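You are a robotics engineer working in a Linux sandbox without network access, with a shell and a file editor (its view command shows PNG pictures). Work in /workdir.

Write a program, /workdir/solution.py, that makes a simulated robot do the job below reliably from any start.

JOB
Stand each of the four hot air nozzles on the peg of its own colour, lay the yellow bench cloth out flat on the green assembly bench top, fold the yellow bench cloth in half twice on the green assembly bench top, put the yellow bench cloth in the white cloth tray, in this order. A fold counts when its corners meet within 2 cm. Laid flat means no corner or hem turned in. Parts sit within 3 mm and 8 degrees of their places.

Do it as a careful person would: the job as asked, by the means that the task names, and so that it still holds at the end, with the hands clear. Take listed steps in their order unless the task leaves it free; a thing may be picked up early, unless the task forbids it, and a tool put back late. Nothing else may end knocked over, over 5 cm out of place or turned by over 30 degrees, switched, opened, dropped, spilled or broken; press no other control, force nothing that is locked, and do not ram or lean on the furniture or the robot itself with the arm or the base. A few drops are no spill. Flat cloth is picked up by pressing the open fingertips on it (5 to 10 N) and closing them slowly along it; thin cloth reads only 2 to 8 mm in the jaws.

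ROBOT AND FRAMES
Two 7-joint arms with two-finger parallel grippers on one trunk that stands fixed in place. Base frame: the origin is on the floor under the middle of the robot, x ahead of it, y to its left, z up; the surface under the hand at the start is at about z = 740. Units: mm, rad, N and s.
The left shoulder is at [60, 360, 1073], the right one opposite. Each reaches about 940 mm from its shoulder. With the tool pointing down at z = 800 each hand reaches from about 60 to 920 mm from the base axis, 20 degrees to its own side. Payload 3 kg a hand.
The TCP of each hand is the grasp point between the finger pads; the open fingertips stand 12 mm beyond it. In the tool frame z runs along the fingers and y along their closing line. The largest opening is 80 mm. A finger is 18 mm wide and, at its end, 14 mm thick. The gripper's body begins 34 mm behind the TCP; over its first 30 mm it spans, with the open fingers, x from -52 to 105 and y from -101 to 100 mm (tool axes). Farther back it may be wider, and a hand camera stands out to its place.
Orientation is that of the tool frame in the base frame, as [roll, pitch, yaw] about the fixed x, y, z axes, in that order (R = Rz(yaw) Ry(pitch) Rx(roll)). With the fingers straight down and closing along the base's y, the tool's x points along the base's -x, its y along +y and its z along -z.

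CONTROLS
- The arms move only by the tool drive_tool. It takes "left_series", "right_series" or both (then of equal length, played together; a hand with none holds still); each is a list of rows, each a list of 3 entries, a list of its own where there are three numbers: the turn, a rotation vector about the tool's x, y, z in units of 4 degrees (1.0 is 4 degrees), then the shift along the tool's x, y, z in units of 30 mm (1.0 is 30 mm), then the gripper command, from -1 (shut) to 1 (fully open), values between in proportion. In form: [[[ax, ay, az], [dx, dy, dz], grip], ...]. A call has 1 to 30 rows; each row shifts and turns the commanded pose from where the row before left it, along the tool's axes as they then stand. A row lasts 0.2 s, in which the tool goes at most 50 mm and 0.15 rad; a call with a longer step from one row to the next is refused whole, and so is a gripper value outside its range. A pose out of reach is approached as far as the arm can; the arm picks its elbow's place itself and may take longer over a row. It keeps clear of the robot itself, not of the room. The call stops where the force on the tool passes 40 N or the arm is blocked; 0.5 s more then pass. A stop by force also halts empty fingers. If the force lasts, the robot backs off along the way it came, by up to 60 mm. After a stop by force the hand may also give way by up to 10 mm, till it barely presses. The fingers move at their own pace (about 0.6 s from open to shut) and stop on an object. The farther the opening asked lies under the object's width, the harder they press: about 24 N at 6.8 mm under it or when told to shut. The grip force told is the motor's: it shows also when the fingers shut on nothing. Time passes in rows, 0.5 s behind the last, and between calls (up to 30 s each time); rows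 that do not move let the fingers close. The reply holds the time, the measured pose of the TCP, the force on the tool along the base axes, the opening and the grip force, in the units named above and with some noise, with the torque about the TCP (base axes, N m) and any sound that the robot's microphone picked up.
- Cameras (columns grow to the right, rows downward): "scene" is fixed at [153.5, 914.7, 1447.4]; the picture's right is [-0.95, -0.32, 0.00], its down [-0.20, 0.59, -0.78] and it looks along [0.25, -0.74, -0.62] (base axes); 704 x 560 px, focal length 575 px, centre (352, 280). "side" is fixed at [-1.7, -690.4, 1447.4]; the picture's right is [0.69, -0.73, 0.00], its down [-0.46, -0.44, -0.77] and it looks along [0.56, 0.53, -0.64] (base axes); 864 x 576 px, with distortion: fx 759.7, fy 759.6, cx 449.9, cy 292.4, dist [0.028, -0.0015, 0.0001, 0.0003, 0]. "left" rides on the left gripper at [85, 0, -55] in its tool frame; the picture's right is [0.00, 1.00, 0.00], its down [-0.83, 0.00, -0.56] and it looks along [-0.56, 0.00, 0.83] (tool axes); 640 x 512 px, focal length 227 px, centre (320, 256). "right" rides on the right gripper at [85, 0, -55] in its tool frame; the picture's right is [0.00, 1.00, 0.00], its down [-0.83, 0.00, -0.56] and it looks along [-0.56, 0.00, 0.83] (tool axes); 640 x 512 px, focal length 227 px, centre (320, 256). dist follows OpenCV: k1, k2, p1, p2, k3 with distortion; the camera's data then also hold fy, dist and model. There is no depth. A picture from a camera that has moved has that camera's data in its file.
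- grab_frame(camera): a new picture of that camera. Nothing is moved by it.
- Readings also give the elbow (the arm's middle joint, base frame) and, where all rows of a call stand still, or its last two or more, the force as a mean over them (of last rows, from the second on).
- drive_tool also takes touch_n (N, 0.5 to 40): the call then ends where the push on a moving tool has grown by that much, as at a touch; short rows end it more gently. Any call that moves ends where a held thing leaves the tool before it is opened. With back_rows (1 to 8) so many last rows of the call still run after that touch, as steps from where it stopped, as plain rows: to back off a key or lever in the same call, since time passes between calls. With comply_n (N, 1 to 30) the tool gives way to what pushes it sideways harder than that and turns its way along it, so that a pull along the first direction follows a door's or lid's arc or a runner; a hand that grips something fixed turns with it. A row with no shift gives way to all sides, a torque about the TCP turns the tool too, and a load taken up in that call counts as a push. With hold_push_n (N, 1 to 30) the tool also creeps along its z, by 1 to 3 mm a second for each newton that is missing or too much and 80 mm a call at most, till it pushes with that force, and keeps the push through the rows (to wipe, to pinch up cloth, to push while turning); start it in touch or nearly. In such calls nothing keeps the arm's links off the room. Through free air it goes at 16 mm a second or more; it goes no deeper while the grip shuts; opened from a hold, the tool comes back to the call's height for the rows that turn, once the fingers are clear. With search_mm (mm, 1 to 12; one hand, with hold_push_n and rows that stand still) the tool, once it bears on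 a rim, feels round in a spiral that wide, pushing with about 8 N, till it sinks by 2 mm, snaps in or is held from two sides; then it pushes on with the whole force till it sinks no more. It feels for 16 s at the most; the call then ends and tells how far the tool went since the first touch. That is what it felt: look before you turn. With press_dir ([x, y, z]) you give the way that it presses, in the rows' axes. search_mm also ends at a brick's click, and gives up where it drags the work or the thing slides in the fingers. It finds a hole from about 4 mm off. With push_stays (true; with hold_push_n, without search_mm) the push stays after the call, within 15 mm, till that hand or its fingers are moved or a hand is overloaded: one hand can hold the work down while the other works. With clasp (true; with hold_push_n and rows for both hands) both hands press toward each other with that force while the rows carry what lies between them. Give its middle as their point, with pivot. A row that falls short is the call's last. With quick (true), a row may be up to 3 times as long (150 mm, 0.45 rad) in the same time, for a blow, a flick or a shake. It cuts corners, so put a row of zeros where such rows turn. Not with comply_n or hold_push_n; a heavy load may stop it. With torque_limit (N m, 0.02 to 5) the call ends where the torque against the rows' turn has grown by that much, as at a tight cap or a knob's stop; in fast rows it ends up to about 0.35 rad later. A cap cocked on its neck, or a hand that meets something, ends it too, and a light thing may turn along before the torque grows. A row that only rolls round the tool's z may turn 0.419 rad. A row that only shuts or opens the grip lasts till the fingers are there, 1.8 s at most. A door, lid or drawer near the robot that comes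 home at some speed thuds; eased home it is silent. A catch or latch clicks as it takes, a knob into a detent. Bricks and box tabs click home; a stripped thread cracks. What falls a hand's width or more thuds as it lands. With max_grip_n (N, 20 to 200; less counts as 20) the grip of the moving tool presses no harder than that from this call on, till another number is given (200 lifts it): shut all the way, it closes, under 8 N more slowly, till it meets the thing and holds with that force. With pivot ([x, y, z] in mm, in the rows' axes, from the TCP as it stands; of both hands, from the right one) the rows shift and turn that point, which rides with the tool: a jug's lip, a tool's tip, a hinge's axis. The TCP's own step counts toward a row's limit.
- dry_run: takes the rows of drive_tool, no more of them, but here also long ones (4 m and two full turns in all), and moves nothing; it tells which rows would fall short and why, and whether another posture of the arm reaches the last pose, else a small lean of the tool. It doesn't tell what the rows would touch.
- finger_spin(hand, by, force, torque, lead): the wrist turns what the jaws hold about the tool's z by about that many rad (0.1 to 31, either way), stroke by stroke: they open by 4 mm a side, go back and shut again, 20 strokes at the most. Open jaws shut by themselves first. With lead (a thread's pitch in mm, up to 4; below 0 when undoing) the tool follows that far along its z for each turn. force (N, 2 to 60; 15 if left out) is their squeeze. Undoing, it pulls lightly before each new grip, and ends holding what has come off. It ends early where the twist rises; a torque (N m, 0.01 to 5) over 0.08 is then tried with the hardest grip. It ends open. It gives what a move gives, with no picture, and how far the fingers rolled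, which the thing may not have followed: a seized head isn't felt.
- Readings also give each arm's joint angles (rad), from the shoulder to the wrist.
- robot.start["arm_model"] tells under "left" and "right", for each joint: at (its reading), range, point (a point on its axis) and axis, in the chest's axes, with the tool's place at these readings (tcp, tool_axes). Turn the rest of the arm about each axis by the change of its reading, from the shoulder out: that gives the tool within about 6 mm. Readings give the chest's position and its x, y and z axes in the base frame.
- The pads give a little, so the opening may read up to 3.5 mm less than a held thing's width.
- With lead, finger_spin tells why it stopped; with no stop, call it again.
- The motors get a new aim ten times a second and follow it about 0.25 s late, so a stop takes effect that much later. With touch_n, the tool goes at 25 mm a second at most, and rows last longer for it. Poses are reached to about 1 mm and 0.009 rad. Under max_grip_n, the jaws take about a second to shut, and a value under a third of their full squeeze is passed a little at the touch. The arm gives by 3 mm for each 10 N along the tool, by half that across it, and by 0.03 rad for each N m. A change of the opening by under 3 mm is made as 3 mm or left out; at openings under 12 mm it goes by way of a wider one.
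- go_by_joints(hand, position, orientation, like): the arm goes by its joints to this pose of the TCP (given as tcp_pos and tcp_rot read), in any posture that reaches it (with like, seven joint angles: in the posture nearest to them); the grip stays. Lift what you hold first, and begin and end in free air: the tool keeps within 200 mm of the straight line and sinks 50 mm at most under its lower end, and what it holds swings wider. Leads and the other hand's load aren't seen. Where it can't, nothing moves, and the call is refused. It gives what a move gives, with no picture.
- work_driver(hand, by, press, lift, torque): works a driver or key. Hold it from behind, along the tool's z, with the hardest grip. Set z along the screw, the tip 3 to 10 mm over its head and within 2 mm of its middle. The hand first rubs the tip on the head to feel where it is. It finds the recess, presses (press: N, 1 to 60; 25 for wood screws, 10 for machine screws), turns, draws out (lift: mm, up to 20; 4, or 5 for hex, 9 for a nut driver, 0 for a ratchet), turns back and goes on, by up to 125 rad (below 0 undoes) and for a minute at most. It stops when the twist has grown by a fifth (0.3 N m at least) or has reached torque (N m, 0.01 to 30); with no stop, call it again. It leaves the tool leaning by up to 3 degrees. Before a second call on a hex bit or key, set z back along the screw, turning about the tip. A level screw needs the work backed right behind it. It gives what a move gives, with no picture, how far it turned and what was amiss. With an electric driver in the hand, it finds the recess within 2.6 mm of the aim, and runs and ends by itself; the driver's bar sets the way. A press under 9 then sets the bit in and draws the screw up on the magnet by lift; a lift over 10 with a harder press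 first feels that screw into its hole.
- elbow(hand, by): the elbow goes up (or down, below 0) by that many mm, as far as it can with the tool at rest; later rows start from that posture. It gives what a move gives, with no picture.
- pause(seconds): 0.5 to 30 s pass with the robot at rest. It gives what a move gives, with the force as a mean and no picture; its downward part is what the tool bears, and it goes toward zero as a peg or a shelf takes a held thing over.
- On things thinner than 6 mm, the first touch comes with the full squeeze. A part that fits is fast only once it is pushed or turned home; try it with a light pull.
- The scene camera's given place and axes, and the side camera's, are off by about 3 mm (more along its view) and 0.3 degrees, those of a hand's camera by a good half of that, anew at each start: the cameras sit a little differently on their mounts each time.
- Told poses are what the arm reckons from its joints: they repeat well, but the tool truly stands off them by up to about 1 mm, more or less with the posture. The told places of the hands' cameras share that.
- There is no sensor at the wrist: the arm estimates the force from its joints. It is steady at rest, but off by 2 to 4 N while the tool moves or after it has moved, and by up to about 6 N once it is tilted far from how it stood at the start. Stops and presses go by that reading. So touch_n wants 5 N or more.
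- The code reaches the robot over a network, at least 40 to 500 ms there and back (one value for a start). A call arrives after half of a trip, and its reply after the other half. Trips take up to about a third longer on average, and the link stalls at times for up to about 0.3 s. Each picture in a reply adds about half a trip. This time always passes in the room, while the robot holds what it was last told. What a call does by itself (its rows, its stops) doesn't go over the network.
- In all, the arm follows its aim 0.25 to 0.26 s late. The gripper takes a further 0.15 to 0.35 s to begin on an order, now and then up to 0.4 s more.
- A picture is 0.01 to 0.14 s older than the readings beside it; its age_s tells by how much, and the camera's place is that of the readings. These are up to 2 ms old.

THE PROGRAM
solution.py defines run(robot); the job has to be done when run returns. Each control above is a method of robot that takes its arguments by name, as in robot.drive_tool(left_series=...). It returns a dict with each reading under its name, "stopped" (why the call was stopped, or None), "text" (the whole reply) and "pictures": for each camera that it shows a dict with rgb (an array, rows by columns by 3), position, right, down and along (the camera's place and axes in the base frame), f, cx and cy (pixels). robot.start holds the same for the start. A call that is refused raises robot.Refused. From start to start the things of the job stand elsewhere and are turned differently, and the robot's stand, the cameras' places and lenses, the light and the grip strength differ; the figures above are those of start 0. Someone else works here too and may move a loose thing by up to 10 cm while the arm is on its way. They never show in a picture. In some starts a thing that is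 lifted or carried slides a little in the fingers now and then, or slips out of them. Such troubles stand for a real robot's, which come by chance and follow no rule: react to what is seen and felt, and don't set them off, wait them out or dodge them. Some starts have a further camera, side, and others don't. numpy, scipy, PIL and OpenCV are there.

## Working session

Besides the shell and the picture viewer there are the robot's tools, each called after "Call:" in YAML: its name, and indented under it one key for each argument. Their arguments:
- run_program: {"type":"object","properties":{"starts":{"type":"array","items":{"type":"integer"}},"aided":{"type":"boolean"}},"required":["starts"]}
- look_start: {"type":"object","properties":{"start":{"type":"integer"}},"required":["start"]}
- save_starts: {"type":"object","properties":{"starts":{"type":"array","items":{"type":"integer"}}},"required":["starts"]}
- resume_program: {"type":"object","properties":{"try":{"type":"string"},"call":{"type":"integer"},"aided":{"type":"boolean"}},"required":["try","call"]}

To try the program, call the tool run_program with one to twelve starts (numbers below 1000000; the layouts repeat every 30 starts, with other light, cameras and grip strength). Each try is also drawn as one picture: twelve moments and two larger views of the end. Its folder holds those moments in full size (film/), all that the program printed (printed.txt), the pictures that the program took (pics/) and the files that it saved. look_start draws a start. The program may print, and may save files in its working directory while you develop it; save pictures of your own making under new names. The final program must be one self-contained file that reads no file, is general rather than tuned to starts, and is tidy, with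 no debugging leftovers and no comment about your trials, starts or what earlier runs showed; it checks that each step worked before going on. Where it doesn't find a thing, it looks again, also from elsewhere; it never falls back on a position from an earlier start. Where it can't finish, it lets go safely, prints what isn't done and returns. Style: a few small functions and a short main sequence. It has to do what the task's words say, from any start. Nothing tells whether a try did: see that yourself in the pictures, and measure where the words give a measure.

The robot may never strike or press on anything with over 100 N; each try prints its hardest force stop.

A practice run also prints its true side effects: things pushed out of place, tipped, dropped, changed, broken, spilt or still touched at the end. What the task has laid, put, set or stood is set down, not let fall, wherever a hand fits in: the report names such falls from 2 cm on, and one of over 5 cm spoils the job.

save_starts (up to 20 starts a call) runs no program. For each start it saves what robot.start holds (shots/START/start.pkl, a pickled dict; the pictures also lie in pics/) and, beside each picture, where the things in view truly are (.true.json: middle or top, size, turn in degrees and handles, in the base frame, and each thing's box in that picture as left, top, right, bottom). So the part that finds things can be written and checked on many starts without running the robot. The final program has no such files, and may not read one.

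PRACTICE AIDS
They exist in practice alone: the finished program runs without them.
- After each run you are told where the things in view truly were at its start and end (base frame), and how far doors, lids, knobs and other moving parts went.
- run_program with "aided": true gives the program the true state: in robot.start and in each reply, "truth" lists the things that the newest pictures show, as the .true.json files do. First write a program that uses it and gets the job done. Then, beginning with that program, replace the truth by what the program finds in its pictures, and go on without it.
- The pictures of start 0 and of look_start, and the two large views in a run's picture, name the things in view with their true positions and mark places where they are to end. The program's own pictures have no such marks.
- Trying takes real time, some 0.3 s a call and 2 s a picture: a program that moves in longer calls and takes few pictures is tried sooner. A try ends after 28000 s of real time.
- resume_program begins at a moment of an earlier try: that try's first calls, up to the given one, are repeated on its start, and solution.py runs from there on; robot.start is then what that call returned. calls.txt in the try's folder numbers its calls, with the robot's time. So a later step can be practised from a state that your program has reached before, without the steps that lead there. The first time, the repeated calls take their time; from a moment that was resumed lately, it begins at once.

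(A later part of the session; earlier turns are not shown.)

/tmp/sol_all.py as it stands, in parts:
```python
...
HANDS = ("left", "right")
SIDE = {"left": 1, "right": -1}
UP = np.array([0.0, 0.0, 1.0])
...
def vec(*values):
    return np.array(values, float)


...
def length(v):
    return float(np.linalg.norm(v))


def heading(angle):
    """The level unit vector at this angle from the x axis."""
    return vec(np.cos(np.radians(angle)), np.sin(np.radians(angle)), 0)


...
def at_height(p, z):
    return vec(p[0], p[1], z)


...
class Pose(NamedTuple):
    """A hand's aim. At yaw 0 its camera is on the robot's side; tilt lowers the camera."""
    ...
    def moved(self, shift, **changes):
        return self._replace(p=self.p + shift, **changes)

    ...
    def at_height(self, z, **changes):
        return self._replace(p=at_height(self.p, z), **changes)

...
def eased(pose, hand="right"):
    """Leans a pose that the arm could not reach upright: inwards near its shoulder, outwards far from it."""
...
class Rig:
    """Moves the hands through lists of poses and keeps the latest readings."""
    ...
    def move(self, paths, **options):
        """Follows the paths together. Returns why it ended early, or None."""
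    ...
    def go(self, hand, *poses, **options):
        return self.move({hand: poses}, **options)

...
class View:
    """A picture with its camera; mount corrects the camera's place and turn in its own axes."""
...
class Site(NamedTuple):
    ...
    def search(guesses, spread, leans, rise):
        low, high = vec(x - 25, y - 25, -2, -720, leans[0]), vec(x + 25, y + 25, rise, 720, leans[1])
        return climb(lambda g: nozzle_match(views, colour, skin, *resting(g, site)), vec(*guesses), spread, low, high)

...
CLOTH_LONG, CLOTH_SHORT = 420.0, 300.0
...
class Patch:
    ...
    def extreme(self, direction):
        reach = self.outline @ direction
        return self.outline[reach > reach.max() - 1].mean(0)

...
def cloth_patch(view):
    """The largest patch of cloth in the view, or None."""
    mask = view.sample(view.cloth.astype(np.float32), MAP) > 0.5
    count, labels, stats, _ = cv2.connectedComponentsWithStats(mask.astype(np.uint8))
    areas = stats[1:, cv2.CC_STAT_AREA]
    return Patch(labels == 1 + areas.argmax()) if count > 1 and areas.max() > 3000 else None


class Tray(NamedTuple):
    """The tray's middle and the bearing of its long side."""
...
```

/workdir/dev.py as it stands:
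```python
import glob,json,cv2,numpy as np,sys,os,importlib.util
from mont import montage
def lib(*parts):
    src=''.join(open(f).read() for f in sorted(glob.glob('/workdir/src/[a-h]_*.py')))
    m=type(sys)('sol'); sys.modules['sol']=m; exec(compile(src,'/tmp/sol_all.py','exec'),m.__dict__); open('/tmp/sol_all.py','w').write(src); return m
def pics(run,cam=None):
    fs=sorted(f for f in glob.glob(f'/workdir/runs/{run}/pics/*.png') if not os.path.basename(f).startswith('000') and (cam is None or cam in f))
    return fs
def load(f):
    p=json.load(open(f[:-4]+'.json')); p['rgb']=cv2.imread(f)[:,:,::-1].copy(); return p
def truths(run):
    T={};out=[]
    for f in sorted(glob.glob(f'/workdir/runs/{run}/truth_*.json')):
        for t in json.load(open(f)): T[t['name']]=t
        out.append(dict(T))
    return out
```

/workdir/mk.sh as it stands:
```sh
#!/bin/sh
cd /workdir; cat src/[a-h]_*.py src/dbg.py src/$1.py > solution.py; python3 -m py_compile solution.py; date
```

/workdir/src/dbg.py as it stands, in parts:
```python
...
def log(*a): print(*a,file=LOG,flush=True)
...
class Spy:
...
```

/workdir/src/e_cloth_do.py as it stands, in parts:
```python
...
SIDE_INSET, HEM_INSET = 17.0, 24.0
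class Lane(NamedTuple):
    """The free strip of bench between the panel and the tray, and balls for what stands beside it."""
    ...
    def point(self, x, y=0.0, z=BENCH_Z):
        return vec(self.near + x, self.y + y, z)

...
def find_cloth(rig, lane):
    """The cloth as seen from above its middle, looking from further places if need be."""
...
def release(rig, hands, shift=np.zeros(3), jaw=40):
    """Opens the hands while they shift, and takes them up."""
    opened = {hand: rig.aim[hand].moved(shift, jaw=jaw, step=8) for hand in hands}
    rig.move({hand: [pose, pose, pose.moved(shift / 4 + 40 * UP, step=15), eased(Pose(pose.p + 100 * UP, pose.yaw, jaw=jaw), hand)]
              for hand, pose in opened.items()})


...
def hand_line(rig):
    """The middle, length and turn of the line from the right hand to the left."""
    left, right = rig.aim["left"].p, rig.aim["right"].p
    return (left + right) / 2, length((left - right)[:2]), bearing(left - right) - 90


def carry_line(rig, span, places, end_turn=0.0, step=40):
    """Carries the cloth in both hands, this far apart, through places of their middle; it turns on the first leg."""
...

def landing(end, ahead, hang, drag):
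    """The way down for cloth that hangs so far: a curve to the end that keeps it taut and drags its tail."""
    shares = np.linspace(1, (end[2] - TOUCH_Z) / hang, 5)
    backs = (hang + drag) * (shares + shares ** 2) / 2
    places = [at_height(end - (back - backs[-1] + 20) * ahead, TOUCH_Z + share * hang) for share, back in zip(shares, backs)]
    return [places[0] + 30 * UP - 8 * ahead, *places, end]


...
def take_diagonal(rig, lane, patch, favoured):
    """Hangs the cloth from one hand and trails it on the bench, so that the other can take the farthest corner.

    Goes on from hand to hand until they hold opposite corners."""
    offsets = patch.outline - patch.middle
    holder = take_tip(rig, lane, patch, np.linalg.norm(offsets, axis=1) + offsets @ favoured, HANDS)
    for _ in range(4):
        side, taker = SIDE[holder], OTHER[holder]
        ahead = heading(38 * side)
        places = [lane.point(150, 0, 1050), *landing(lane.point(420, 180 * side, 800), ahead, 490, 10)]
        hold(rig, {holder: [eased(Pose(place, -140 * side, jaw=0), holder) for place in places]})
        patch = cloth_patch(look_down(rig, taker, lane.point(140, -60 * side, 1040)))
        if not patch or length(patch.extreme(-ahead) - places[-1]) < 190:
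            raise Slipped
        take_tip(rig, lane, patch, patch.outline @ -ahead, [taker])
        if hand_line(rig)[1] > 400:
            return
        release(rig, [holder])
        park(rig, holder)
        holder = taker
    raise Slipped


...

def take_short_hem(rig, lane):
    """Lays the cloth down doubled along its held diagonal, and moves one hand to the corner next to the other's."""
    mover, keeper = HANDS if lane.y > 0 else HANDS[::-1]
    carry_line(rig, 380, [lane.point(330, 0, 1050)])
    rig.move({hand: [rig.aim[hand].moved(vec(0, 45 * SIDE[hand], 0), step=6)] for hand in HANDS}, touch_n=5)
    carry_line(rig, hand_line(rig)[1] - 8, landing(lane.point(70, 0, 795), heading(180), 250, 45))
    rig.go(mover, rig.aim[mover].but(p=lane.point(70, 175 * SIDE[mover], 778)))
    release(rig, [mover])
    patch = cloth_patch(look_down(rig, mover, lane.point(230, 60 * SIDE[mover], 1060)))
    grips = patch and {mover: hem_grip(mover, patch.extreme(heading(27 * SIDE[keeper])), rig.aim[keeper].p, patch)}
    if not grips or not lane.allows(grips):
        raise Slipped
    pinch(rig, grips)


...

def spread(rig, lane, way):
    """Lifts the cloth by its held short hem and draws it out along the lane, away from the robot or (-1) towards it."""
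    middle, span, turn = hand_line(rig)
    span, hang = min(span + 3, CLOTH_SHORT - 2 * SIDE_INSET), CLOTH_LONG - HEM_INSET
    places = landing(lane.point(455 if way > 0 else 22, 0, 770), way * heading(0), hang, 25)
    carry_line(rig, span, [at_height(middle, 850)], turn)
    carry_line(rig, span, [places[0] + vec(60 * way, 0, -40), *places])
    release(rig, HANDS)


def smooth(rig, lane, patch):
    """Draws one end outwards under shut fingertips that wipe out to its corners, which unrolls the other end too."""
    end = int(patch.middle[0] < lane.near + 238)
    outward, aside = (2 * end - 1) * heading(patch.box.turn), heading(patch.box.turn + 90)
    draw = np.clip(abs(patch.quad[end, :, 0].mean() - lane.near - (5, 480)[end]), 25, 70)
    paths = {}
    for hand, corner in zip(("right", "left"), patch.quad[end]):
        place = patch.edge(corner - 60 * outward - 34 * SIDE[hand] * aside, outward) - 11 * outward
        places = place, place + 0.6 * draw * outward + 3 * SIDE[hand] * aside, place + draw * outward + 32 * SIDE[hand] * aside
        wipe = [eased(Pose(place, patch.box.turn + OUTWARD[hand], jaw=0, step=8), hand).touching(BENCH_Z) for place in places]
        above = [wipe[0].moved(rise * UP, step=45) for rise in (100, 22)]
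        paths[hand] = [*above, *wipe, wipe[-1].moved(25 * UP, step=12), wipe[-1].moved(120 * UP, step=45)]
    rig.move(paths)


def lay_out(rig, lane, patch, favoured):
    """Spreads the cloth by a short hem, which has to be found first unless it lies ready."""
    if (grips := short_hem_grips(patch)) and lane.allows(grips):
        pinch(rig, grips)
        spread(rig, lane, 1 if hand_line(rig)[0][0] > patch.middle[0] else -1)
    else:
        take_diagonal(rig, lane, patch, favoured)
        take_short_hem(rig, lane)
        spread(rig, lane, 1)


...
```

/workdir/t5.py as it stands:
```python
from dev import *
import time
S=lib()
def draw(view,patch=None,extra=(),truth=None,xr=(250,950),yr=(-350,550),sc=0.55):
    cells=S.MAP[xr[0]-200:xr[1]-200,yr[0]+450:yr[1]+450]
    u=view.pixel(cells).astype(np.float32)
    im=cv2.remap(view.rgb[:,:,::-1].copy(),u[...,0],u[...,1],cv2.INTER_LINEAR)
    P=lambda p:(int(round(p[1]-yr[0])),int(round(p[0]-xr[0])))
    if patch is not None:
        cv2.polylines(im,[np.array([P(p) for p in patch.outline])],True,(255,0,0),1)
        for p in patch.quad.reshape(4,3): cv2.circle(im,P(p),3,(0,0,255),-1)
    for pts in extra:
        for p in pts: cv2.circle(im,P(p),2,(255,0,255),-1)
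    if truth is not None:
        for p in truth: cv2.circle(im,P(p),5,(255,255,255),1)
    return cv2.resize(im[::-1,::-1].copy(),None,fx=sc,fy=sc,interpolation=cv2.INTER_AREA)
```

View /workdir/view/a.png

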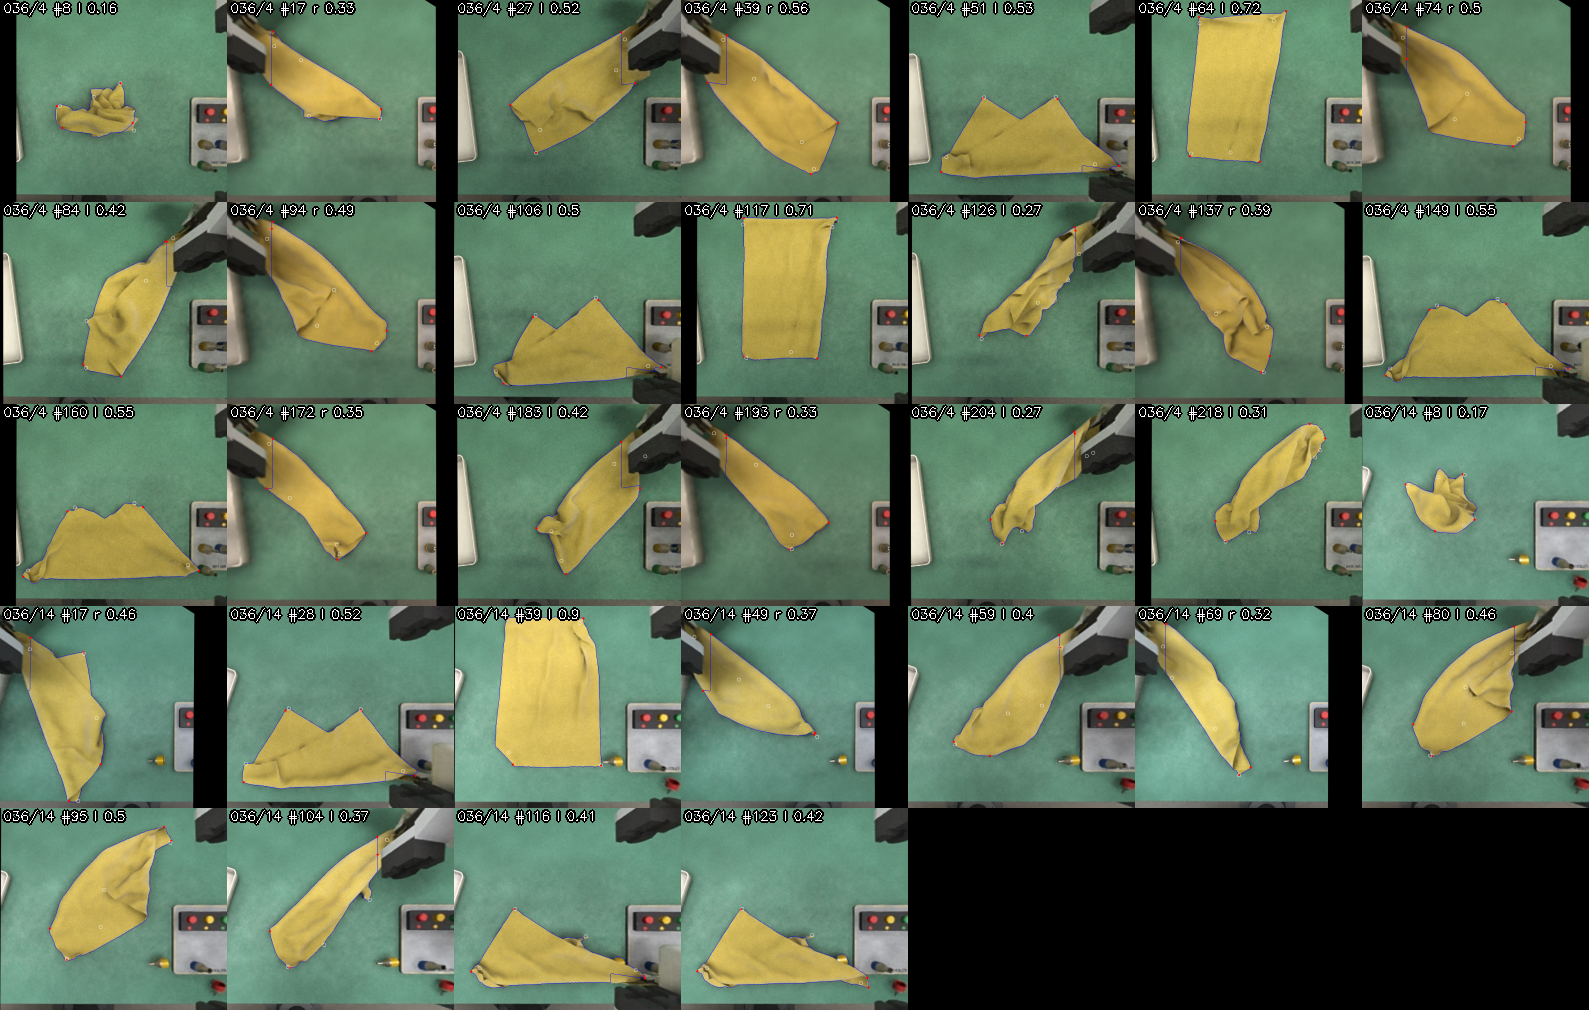

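```bash
cd /workdir; cat > an1.py <<'E'
import re,glob,sys,numpy as np
for d in sorted(sum((glob.glob('runs/'+a) for a in sys.argv[1:]),[])):
    L=open(d+'/log.txt').read().split('\n'); pos={};op={};C=None;crown=False;msg=None
    for l in L:
        for h,p,o in re.findall(r'\|(\w) \[([^\]]*)\] F\[[^\]]*\] o([\d.]+)',l): pos[h]=np.array(eval(p)); op[h]=o
        if ' pic ' in l and 'cloth' in l: C=np.array(eval(l.split('cloth ')[1].split(']]')[0]+']]')); cam=l.split()[-13-1] if 0 else re.search(r'pic (\w)',l)[1]; n=re.search(r'#(\d+)',l)[1]
        if l.startswith('STEP take_short_hem'): crown=True
        if l.startswith('STEP spread') and crown:
            k='r' if cam=='l' else 'l'; dk=np.linalg.norm(C-pos[k],axis=1); dm=np.linalg.norm((C-pos[cam])[:,:2],axis=1)
            msg=f"{d[5:]} #{n} keeper off {dk.min():.0f} o{op[k]} mover off {dm.min():.0f} o{op[cam]} corners {dk.argmin()},{dm.argmin()} span {np.linalg.norm((pos['l']-pos['r'])[:2]):.0f}"
        if l.startswith('   SEE'):
            if msg: print(msg,'->',re.search(r'area \d+',l)[0],re.search(r'W \[[^\]]*\]',l)[0])
            msg=None;crown=False
E
python3 an1.py '034_*' '036_*'; Y=-260,260 X=340,900 python3 cv.py 0.5 6 036_start10:33,44,68,79,101,112 036_start12:28,39,113,124,146,157
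```

```text
034_start10 #408 keeper off 4 o3.3 mover off 25 o2.2 corners 3,2 span 237 -> area 116778 W [286.8, 281.9]
034_start12 #707 keeper off 23 o3.3 mover off 27 o2.6 corners 1,0 span 217 -> area 83219 W [176.0, 258.3]
034_start14 #248 keeper off 6 o3.1 mover off 29 o2.5 corners 1,0 span 193 -> area 89651 W [240.0, 236.8]
034_start14 #283 keeper off 9 o3.4 mover off 29 o1.6 corners 1,0 span 240 -> area 114326 W [292.0, 285.4]
034_start14 #651 keeper off 9 o3.9 mover off 24 o2.5 corners 2,1 span 304 -> area 50019 W [187.8, 66.1]
034_start2 #142 keeper off 26 o2.2 mover off 22 o2.2 corners 2,3 span 240 -> area 117677 W [295.6, 296.1]
036_start10 #32 keeper off 11 o2.9 mover off 21 o2.2 corners 3,2 span 181 -> area 95863 W [258.6, 237.9]
036_start10 #67 keeper off 7 o1.8 mover off 31 o2.2 corners 0,1 span 185 -> area 82833 W [237.3, 252.1]
036_start10 #101 keeper off 12 o2.0 mover off 24 o2.0 corners 0,1 span 206 -> area 117998 W [288.5, 284.5]
036_start12 #28 keeper off 10 o2.6 mover off 32 o2.6 corners 1,0 span 201 -> area 114465 W [272.4, 244.0]
036_start12 #111 keeper off 8 o2.0 mover off 32 o1.7 corners 2,3 span 183 -> area 84335 W [195.3, 240.7]
036_start12 #146 keeper off 5 o2.6 mover off 29 o1.7 corners 2,3 span 201 -> area 109353 W [278.4, 273.3]
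036_start14 #28 keeper off 9 o3.1 mover off 31 o2.3 corners 1,0 span 185 -> area 111711 W [245.0, 210.6]
036_start14 #155 keeper off 9 o3.7 mover off 32 o2.5 corners 1,0 span 205 -> area 90669 W [192.7, 245.4]
036_start14 #199 keeper off 259 o30.8 mover off 116 o3.3 corners 2,2 span 361 -> area 34426 W [56.5, 104.9]
036_start4 #51 keeper off 7 o2.7 mover off 33 o2.4 corners 1,0 span 201 -> area 90863 W [195.0, 241.9]
036_start4 #106 keeper off 29 o2.7 mover off 33 o2.7 corners 1,0 span 210 -> area 90303 W [202.9, 258.2]
9
```

```bash
cd /workdir; Y=-280,220 X=340,900 python3 cv.py 0.62 5 036_start12:39,44,49,55,66,71,76 036_start10:121,131,141; grep -E "#(49|55|76|131|141|155) pic" runs/036_start1[02]/log.txt | cut -c1-150;  grep -E "#(13[2-9]) " runs/036_start10/log.txt | sed 's/q\[[^]]*\]//g' | cut -c8-150
```

```text
10
runs/036_start10/log.txt:[ 428] #55 pic right cloth [[771, 106, 807], [612, -92, 765], [485, -254, 745], [558, -8, 741]] 0.34
runs/036_start10/log.txt:[1158] #131 pic left cloth [[710, -93, 741], [454, -239, 741], [445, -239, 741], [704, -92, 741]] 0.51
runs/036_start10/log.txt:[1238] #141 pic left cloth [[462, -228, 760], [457, -237, 741], [448, -235, 741], [459, -202, 755]] 0.26
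runs/036_start10/log.txt:[1336] #155 pic left cloth [[543, 198, 766], [550, 197, 746], [548, 195, 745], [536, 219, 760]] 0.26
runs/036_start12/log.txt:[ 406] #49 pic left cloth [[844, 170, 742], [839, -127, 741], [423, -111, 746], [453, 160, 741]] 1.0
runs/036_start12/log.txt:[ 433] #55 pic left cloth [[810, 168, 742], [802, -124, 741], [386, -110, 746], [420, 163, 741]] 0.99
runs/036_start12/log.txt:[ 562] #76 pic left cloth [[845, 166, 741], [842, -129, 741], [427, -121, 746], [454, 152, 741]] 1.0
#132 t=312.5 drive  |l [598.1, 56.3, 784.8] F[-1.7, 0.3, 2.9] o64.9  |r [681.1, -86.4, 784.4] F[-0.1, 0.0, -0.1] o64.9  
#133 t=314.6 drive  |l [598.0, 55.9, 753.6] F[-4.5, 1.5, 10.6] o64.7  |r [681.7, -85.5, 753.7] F[-1.9, -0.3, 5.9] o64.9  
#134 t=316.8 drive  |l [574.1, 40.9, 754.1] F[4.5, 1.4, 8.5] o4.0  |r [656.4, -99.7, 754.7] F[1.5, 2.3, 6.5] o4.2  
#135 t=318.6 drive  |l [570.7, 41.2, 775.3] F[0.4, 0.6, 3.6] o3.7  |r [654.6, -101.8, 775.5] F[-1.4, -0.2, -1.1] o4.0  
#136 t=321.5 drive  |l [410.0, -50.9, 765.3] F[0.2, -1.7, 6.2] o3.7  |r [488.7, -195.3, 764.5] F[-1.6, 0.7, 3.0] o4.0  
#137 t=324.3 drive  |l [376.7, -68.4, 863.5] F[-0.2, 0.5, 1.2] o80.1  |r [455.7, -215.1, 862.9] F[0.5, -0.3, -1.3] o80.1  
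#138 t=328.3 drive  |l [367.2, -73.1, 869.5] F[-0.3, 0.1, 1.7] o0.0  |r [446.3, -218.7, 868.9] F[-0.1, -0.1, 0.6] o0.0  
#139 t=330.7 drive  |r [468.6, -519.6, 999.1] F[-0.2, -0.1, -0.3] o80.1  
```

View /workdir/view/a.png

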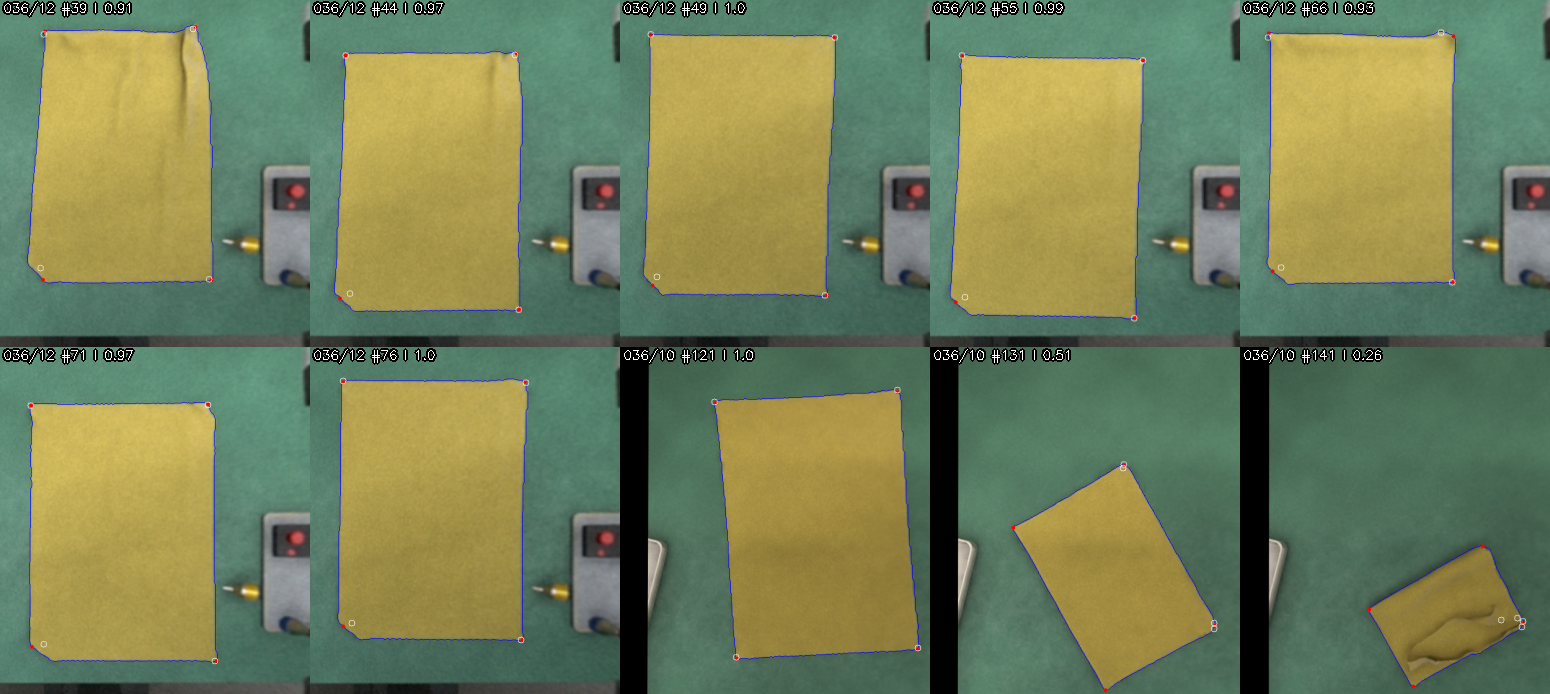

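```bash
cd /workdir; cat > ed.py <<'E'
def sub(s,a,b):
    assert s.count(a)==1,(s.count(a),a); return s.replace(a,b)
def cut(s,a,b,new=''):
    i=s.index(a); j=s.index(b,i); return s[:i]+new+s[j:]
E
python3 - <<'E'
from ed import *
s=open('src/e_cloth_do.py').read()
s=sub(s,'*landing(lane.point(420, 180 * side, 800), ahead, 490, 10)]','*landing(lane.point(450, 230 * side, 900), ahead, 490, 160)]')
s=sub(s,'''        if not patch or length(patch.extreme(-ahead) - places[-1]) < 190:
            raise Slipped
''','''        if not patch or (places[-1] - patch.extreme(-ahead)) @ ahead < 190:
            raise Slipped
''')
s=sub(s,'lane.point(140, -60 * side, 1040)','lane.point(170, -20 * side, 1040)')
s=sub(s,'''        if hand_line(rig)[1] > 400:
            return
''','''        if hand_line(rig)[1] > 345:
            return
        rig.go(holder, eased(Pose(lane.point(420, 175 * side, 785), -140 * side, jaw=0), holder))
''')
s=sub(s,'''def landing(''','''def stretch(rig, most):
    """Parts the hands until the cloth between them is taut, to this span at most, and returns the span to keep."""
    more = (most - hand_line(rig)[1]) / 2
    rig.move({hand: [rig.aim[hand].moved(vec(0, more * SIDE[hand], 0), step=6)] for hand in HANDS}, touch_n=5)
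    return hand_line(rig)[1] - 8


def landing(''')
s=sub(s,'''    carry_line(rig, 380, [lane.point(330, 0, 1050)])
    rig.move({hand: [rig.aim[hand].moved(vec(0, 45 * SIDE[hand], 0), step=6)] for hand in HANDS}, touch_n=5)
    carry_line(rig, hand_line(rig)[1] - 8, landing(''','''    carry_line(rig, 360, [lane.point(330, 0, 1050)])
    carry_line(rig, stretch(rig, 470), landing(''')
s=cut(s,'def spread(','def smooth(','''def spread(rig, lane, way, slack=False):
    """Lifts the cloth by its held short hem and draws it out along the lane, away from the robot or (-1) towards it."""
    middle, span, turn = hand_line(rig)
    widest = CLOTH_SHORT - 2 * SIDE_INSET
    span = np.clip(span + 3, 200, widest)
    places = landing(lane.point(455 if way > 0 else 22, 0, 770), way * heading(0), CLOTH_LONG - HEM_INSET, 25)
    carry_line(rig, span, [at_height(middle, 850)], turn)
    carry_line(rig, span, [places[0] + vec(60 * way, 0, -20)])
    carry_line(rig, stretch(rig, widest + 9) if slack else span, places)
    release(rig, HANDS)


''')
s=sub(s,'''        take_short_hem(rig, lane)
        spread(rig, lane, 1)''','''        take_short_hem(rig, lane)
        spread(rig, lane, 1, slack=True)''')
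s=sub(s,'spread(rig, lane, 1 if hand_line(rig)[0][0] > patch.middle[0] else -1)','spread(rig, lane, -1 if hand_line(rig)[0][0] > patch.middle[0] else 1)')
s=sub(s,'''        places = place, place + 0.6 * draw * outward + 3 * SIDE[hand] * aside, place + draw * outward + 32 * SIDE[hand] * aside
''','''        places = [place + out * outward + wide * SIDE[hand] * aside for out, wide in ((0, 0), (draw - 6, 3), (draw, 46))]
''')
s=sub(s,'corner - 60 * outward - 34 * SIDE[hand] * aside, outward) - 11 * outward','corner - 60 * outward - 36 * SIDE[hand] * aside, outward) - 12 * outward')
open('src/e_cloth_do.py','w').write(s)
E
cat src/x7.py > src/x9.py; cat >> src/x9.py <<'E'
def run(robot):
    spy=Spy(robot); spy.cloth_on=True; rig=Rig(spy); lane=Lane(374.,29.,Tray(658.8,393,17.7),np.array([[0,0,-999,1.]]))
    try:
        patch=cloth_patch(View(robot.start['pictures']['left']))
        lay_out(rig,lane,patch,UP)
        for i in range(2): smooth(rig,lane,find_cloth(rig,lane))
        find_cloth(rig,lane)
    except Exception: log(traceback.format_exc()); print(traceback.format_exc()[-400:])
E
./mk.sh x9
```

```text
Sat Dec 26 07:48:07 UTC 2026
```

Call:
resume_program:
  try: "036_start12"
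  call: 49
  aided: true

```text
start 12: the program ran to its end; ended at 192 s after 22 calls; force stops 0; side effects: none; picture: runs/037_start12/film.png
truly, at the start (base frame, mm): fine nozzle middle [522.0, -399.0, 769.0], turned -161.0 degrees; small nozzle middle [513.0, -159.0, 751.0], turned 156.0 degrees; medium nozzle middle [460.0, -378.0, 769.0], turned -34.0 degrees; wide nozzle middle [453.0, -236.0, 769.0], turned 112.0 degrees; yellow bench cloth middle [602.0, 69.0, 760.0], its own corners [[662.0, 72.0, 741.0], [674.0, -6.0, 759.0], [538.0, 7.0, 742.0], [629.0, 208.0, 742.0]], 21% lying open; green assembly bench top top [700.0, 60.0, 740.0], turned -90.0 degrees; white cloth tray top [658.0, 394.0, 744.0], turned 108.0 degrees; nozzle rack middle [585.0, -300.0, 760.0], turned -90.0 degrees; nozzle panel middle [535.0, -300.0, 744.0], turned -90.0 degrees; cloth tray middle [658.0, 394.0, 755.0], turned -72.0 degrees
truly, at the end (base frame, mm): fine nozzle middle [522.0, -399.0, 769.0], turned -161.0 degrees; small nozzle middle [508.0, -159.0, 751.0], turned 163.0 degrees; medium nozzle middle [460.0, -378.0, 769.0], turned -34.0 degrees; wide nozzle middle [453.0, -236.0, 769.0], turned 112.0 degrees; yellow bench cloth middle [595.0, 12.0, 741.0], its own corners [[403.0, 180.0, 745.0], [372.0, -116.0, 745.0], [788.0, -153.0, 741.0], [809.0, 133.0, 757.0]], 100% lying open; green assembly bench top top [700.0, 60.0, 740.0], turned -90.0 degrees; white cloth tray top [658.0, 394.0, 744.0], turned 108.0 degrees; nozzle panel middle [535.0, -300.0, 744.0], turned -90.0 degrees; nozzle rack middle [585.0, -300.0, 760.0], turned -90.0 degrees
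```

```bash
cd /workdir; python3 cs.py '037_*'; grep " pic " runs/037*/log.txt | cut -c1-140;  Y=-200,250 X=340,900 python3 cv.py 0.8 4 037_start12
```

```text
== 037_start12
 spread:-1
#12 [422,303,-4] mid [567,11] A120916 flaw 16 23 L [412,385] W [282,290] [] meet [276,285,377,415,474,495] 0.97 smooth
#17 [423,302,-4] mid [628,7] A124508 flaw 5 6 L [414,413] W [293,291] [0] meet [289,292,402,416,500,503] 0.99 smooth
#22 [424,304,-5] mid [596,10] A125258 flaw 6 9 L [417,414] W [298,289] [0] meet [287,298,409,418,503,509] 1.0
   [ 502] #22 pic left clot
[ 447] #12 pic left cloth [[381, 174, 753], [343, -108, 742], [756, -149, 741], [755, 127, 752]] 0.97
[ 477] #17 pic left cloth [[440, 172, 752], [407, -118, 746], [821, -156, 741], [840, 132, 757]] 0.99
[ 502] #22 pic left cloth [[403, 180, 745], [372, -116, 745], [788, -153, 741], [809, 133, 757]] 1.0
3
```

```bash
cd /workdir && ls && ls src && wc -l src/*.py && cat src/a_rig.py
```

```text
__pycache__
allp.py
an1.py
cs.py
csum.sh
cv.py
dev.py
ed.py
fing.py
lay.py
mk.sh
mk4.sh
mock.py
mont.py
nsum.sh
pics
runs
shots
solution.py
src
start0
summ.py
t1.py
t2.py
t3.py
t4.py
t5.py
view
vis.py
a_rig.py
b_noz_see.py
c_noz_do.py
d_cloth_see.py
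dbg.py
e_cloth_do.py
f_main.py
old
x1.py
x2.py
x3.py
x4.py
x5.py
x6.py
x7.py
x8.py
x9.py
  279 src/a_rig.py
  222 src/b_noz_see.py
  169 src/c_noz_do.py
  113 src/d_cloth_see.py
   52 src/dbg.py
  357 src/e_cloth_do.py
   28 src/f_main.py
   13 src/x1.py
    7 src/x2.py
   32 src/x3.py
   30 src/x4.py
   52 src/x5.py
   38 src/x6.py
   40 src/x7.py
   10 src/x8.py
   48 src/x9.py
 1490 total
"""Stand four nozzles on their pegs, spread a cloth, fold it twice and put it in the tray.

Lengths are in mm and angles in degrees, in the robot's base frame.
"""
from contextlib import suppress
from functools import cached_property
from itertools import product
from typing import NamedTuple

import cv2
import numpy as np
from scipy import ndimage
from scipy.optimize import least_squares
from scipy.spatial.transform import Rotation

BENCH_Z = 740.0
BENCH_TINT = np.array([-0.33, 0.0, -0.20], np.float32)
HANDS = ("left", "right")
SIDE = {"left": 1, "right": -1}
UP = np.array([0.0, 0.0, 1.0])


class Trouble(Exception):
    """A step could not be carried out."""


class Slipped(Exception):
    """A grip missed or was lost; the step can be tried again."""


def vec(*values):
    return np.array(values, float)


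def unit(v):
    return np.asarray(v, float) / max(np.linalg.norm(v), 1e-9)


def length(v):
    return float(np.linalg.norm(v))


def heading(angle):
    """The level unit vector at this angle from the x axis."""
    return vec(np.cos(np.radians(angle)), np.sin(np.radians(angle)), 0)


def bearing(v):
    return float(np.degrees(np.arctan2(v[1], v[0])))


def wrap(angle, middle=0.0, period=360.0):
    return (angle - middle + period / 2) % period - period / 2 + middle


def at_height(p, z):
    return vec(p[0], p[1], z)


# ---------------------------------------------------------------- moving

FINGERS_DOWN = np.diag([-1.0, 1.0, -1.0])
SHOULDER = {"left": vec(60, 360, 1073), "right": vec(60, -360, 1073)}


class Pose(NamedTuple):
    """A hand's aim. At yaw 0 its camera is on the robot's side; tilt lowers the camera."""
    p: np.ndarray
    yaw: float = 0.0
    tilt: float = 0.0
    roll: float = 0.0
    jaw: float = 80.0
    step: float = 45.0

    @property
    def axes(self):
        turn = Rotation.from_euler("ZYX", [self.yaw, -self.tilt, self.roll], degrees=True)
        return turn.as_matrix() @ FINGERS_DOWN

    def but(self, **changes):
        return self._replace(**changes)

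    def moved(self, shift, **changes):
        return self._replace(p=self.p + shift, **changes)

    def backed(self, distance, **changes):
        return self.moved(-distance * self.axes[:, 2], **changes)

    def at_height(self, z, **changes):
        return self._replace(p=at_height(self.p, z), **changes)

    def touching(self, z):
        """The pose at the height where the lowest edge of its fingertips is at z."""
        return self.at_height(z + abs(self.axes[2]) @ (9, self.jaw / 2 + 14, 12))

    def towards(self, other, share):
        return Pose(*(a + (b - a) * share for a, b in zip(self, other)))


def eased(pose, hand="right"):
    """Leans a pose that the arm could not reach upright: inwards near its shoulder, outwards far from it."""
    out = pose.p - SHOULDER[hand]
    far, leans = length(out[:2]), np.radians(np.arange(60))
    wrist = np.hypot(far - 210 * np.sin(leans) - 88 * np.cos(leans), out[2] + 210 * np.cos(leans) - 88 * np.sin(leans))
    lean = np.argmax(wrist <= max(690, wrist.min())) - np.clip((300 - far) / 3.5, 0, 25)
    tilt, roll, _ = lean * heading(bearing(out) - pose.yaw)
    return pose.but(tilt=pose.tilt + tilt, roll=pose.roll + roll)


def rows_needed(start, end):
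    turn = length([end.yaw - start.yaw, end.tilt - start.tilt, end.roll - start.roll])
    return int(np.ceil(max(length(end.p - start.p) / end.step, turn / min(7.5, end.step / 2), 1)))


def row_between(start, end):
    turn = Rotation.from_matrix(start.axes.T @ end.axes).as_rotvec(degrees=True)
    shift = start.axes.T @ (end.p - start.p)
    return [(turn / 4).tolist(), (shift / 30).tolist(), float(np.clip(end.jaw / 40 - 1, -1, 1))]


class Rig:
    """Moves the hands through lists of poses and keeps the latest readings."""

    def __init__(self, robot):
        self.robot = robot
        self.reading = robot.start
        self.aim = {hand: Pose(None) for hand in HANDS}
        self.mount = {hand: np.zeros(6) for hand in HANDS}
        for hand in HANDS:
            self.aim[hand] = self.measured(hand)

    def measured(self, hand):
        axes = Rotation.from_euler("xyz", self.reading[hand + "_tcp_rot"]).as_matrix()
        yaw, pitch, roll = Rotation.from_matrix(axes @ FINGERS_DOWN).as_euler("ZYX", degrees=True)
        aim = self.aim[hand]
        return Pose(vec(*self.reading[hand + "_tcp_pos"]), wrap(yaw, aim.yaw), -pitch, roll, aim.jaw)

    def opening(self, hand):
        return self.reading[hand + "_opening"]

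    def holds(self, hand):
        return self.aim[hand].jaw == 0 and self.opening(hand) > 0.7

    def track(self, paths):
        """Every hand's pose, row by row, from its present aim along its path."""
        track = {hand: [self.aim[hand]] for hand in paths}
        for leg in zip(*paths.values()):
            starts = [track[hand][-1] for hand in paths]
            count = max(map(rows_needed, starts, leg))
            for hand, start, end in zip(paths, starts, leg):
                track[hand] += [start.towards(end, (i + 1) / count) for i in range(count)]
        return track

    def move(self, paths, **options):
        """Follows the paths together. Returns why it ended early, or None."""
        track = self.track(paths)
        for first in range(0, len(next(iter(track.values()))) - 1, 30):
            part = {hand: poses[first:first + 31] for hand, poses in track.items()}
            series = {hand + "_series": list(map(row_between, poses, poses[1:])) for hand, poses in part.items()}
            self.reading = self.robot.drive_tool(**series, **options)
            reason = self.reading["stopped"] or next((key for key in self.reading if "out of reach" in key), None)
            for hand, poses in part.items():
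                self.aim[hand] = poses[-1].but(step=45.0)
                if reason or "hold_push_n" in options:
                    self.aim[hand] = self.measured(hand)
            if reason:
                return reason
        return None

    def go(self, hand, *poses, **options):
        return self.move({hand: poses}, **options)

    def travel(self, hand, pose):
        """Takes an empty hand to a pose in free air, and sets its elbow upright if that has drifted aside."""
        pose = eased(pose, hand)
        self.go(hand, pose)
        if abs(self.reading[hand + "_joint angles"][2]) > 0.5:
            swing = bearing(pose.p - SHOULDER[hand])
            shoulder, wrist = -SIDE[hand] * np.radians([swing, swing - pose.yaw])
            turn = Rotation.from_matrix(pose.axes).as_euler("xyz")
            with suppress(self.robot.Refused):
                self.reading = self.robot.go_by_joints(hand=hand, position=pose.p.tolist(), orientation=turn.tolist(),
                                                       like=[float(shoulder), 0, 0, 2.2, 0, 1, float(wrist)])
                self.aim[hand] = pose

    def look(self, hand):
        return View(self.robot.grab_frame(camera=hand)["pictures"][hand], self.mount[hand])


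# ---------------------------------------------------------------- seeing

def bench_green(logs):
    return (logs[..., 0] - logs[..., 1] < -0.15) & (logs[..., 2] - logs[..., 1] < -0.05)


class View:
    """A picture with its camera; mount corrects the camera's place and turn in its own axes."""

    def __init__(self, picture, mount=np.zeros(6)):
        self.picture = picture
        self.rgb = np.ascontiguousarray(picture["rgb"])
        axes = np.array([picture["right"], picture["down"], picture["along"]], float).T
        self.place = vec(*picture["position"]) + axes @ mount[:3]
        self.axes = axes @ Rotation.from_rotvec(mount[3:], degrees=True).as_matrix()
        self.focal = picture["f"]
        self.centre = vec(picture["cx"], picture["cy"]) - 0.5

    def pixel(self, points):
        local = (np.asarray(points, float) - self.place) @ self.axes
        return self.centre + self.focal * local[..., :2] / np.maximum(local[..., 2:], 1e-3)

    def ray(self, pixels):
        flat = (np.asarray(pixels, float) - self.centre) / self.focal
        return np.concatenate([flat, np.ones_like(flat[..., :1])], -1) @ self.axes.T

    def on_level(self, pixels, z):
        rays = self.ray(pixels)
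        return self.place + rays * (z - self.place[2]) / np.minimum(rays[..., 2:], -1e-6)

    @cached_property
    def logs(self):
        """Log red, green and blue, balanced so that the green bench top has its usual tint."""
        logs = np.log(cv2.GaussianBlur(self.rgb.astype(np.float32), (0, 0), 0.8) + 6)
        tints = (logs - logs[..., 1:2])[bench_green(logs)]
        return logs + BENCH_TINT - np.median(tints, 0) if len(tints) > 15000 else logs

    @cached_property
    def bench(self):
        return bench_green(self.logs)

    @cached_property
    def cues(self):
        """How strongly each pixel looks like each collar colour, or like metal, from -1 to 1."""
        red, green, blue = np.moveaxis(self.logs, -1, 0)
        coarse = np.clip(self.logs[::2, ::2] * 44, 0, 255).astype(np.uint8)
        ground = cv2.resize(cv2.medianBlur(coarse, 41), red.shape[::-1]) / np.float32(44)
        blue_bench = ndimage.maximum_filter(ground[..., 2] - ground[..., 0], 41) > 0.4
        yellow_hue = np.minimum(red - green + 0.1, green - red + 0.45)
        green_hue = np.minimum(green - blue, green - red) - 0.2
        cues = {"red": np.minimum(red - green - 0.45, green - blue + 0.3),
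                "yellow": np.minimum(green - blue - 0.6, 2 * yellow_hue) - 9 * ndimage.maximum_filter(self.cloth, 9),
                "green": 2 * np.minimum(green - (red + blue) / 2 - 0.36, green_hue),
                "blue": np.minimum(blue - red - np.where(blue_bench, 0.66, 0.4), blue - green - 0.1)}
        change = self.logs - ground
        strange = np.linalg.norm(change - 0.85 * change.mean(-1, keepdims=True), axis=-1)
        cues["metal"] = np.minimum(2.5 * (strange - 0.1), -np.max(list(cues.values()), 0))
        return {name: np.clip(cue / 0.15, -1, 1) for name, cue in cues.items()}

    @cached_property
    def cloth(self):
        """The pixels of the patches of cloth yellow that are larger than a nozzle or run out of the picture."""
        red, green, blue = np.moveaxis(self.logs, -1, 0)
        yellow = (green - blue > 0.42) & (red - green > -0.08) & (red - green < 0.5)
        core = ndimage.binary_opening(yellow, np.ones((3, 3)))
        _, patches, stats, middles = cv2.connectedComponentsWithStats(core.astype(np.uint8))
        left, top, width, _, pixels = stats.T
        large = (self.area(middles, pixels, BENCH_Z + 15) > 1300) | (left == 0) | (top == 0) | (left + width == red.shape[1])
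        sheen = (green - blue > 0.24) & (red - green > -0.08)
        return ndimage.binary_fill_holes(ndimage.binary_dilation(core & large[patches], iterations=4, mask=sheen & ~self.bench))

    def area(self, middles, pixels, z):
        """The area, square to the line of sight, of patches of so many pixels that lie at this height."""
        depths = (self.on_level(middles, z) - self.place) @ self.axes[:, 2]
        return pixels * (depths / self.focal) ** 2 / np.linalg.norm(self.ray(middles), axis=-1)

    def sample(self, image, points, outside=0.0):
        """The image's values where the points show; outside where the hand hides them."""
        columns, rows = np.moveaxis(self.pixel(points), -1, 0)
        values = ndimage.map_coordinates(image, [rows, columns], order=1, cval=outside)
        hidden = (rows > 430) | ((rows > 312) & (np.abs(columns - self.centre[0]) > 75))
        return np.where(hidden, outside, values)


def blobs(view, colour, z, least, most):
    """The middle pixels of the patches of a colour whose area, taken at this height, lies between the bounds."""
    mask = ndimage.binary_opening(view.cues[colour] > -0.3, np.ones((3, 3)))
    _, _, stats, middles = cv2.connectedComponentsWithStats(mask.astype(np.uint8))
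    areas = view.area(middles[1:], stats[1:, cv2.CC_STAT_AREA], z)
    return middles[1:][(areas > least) & (areas < most)]
```

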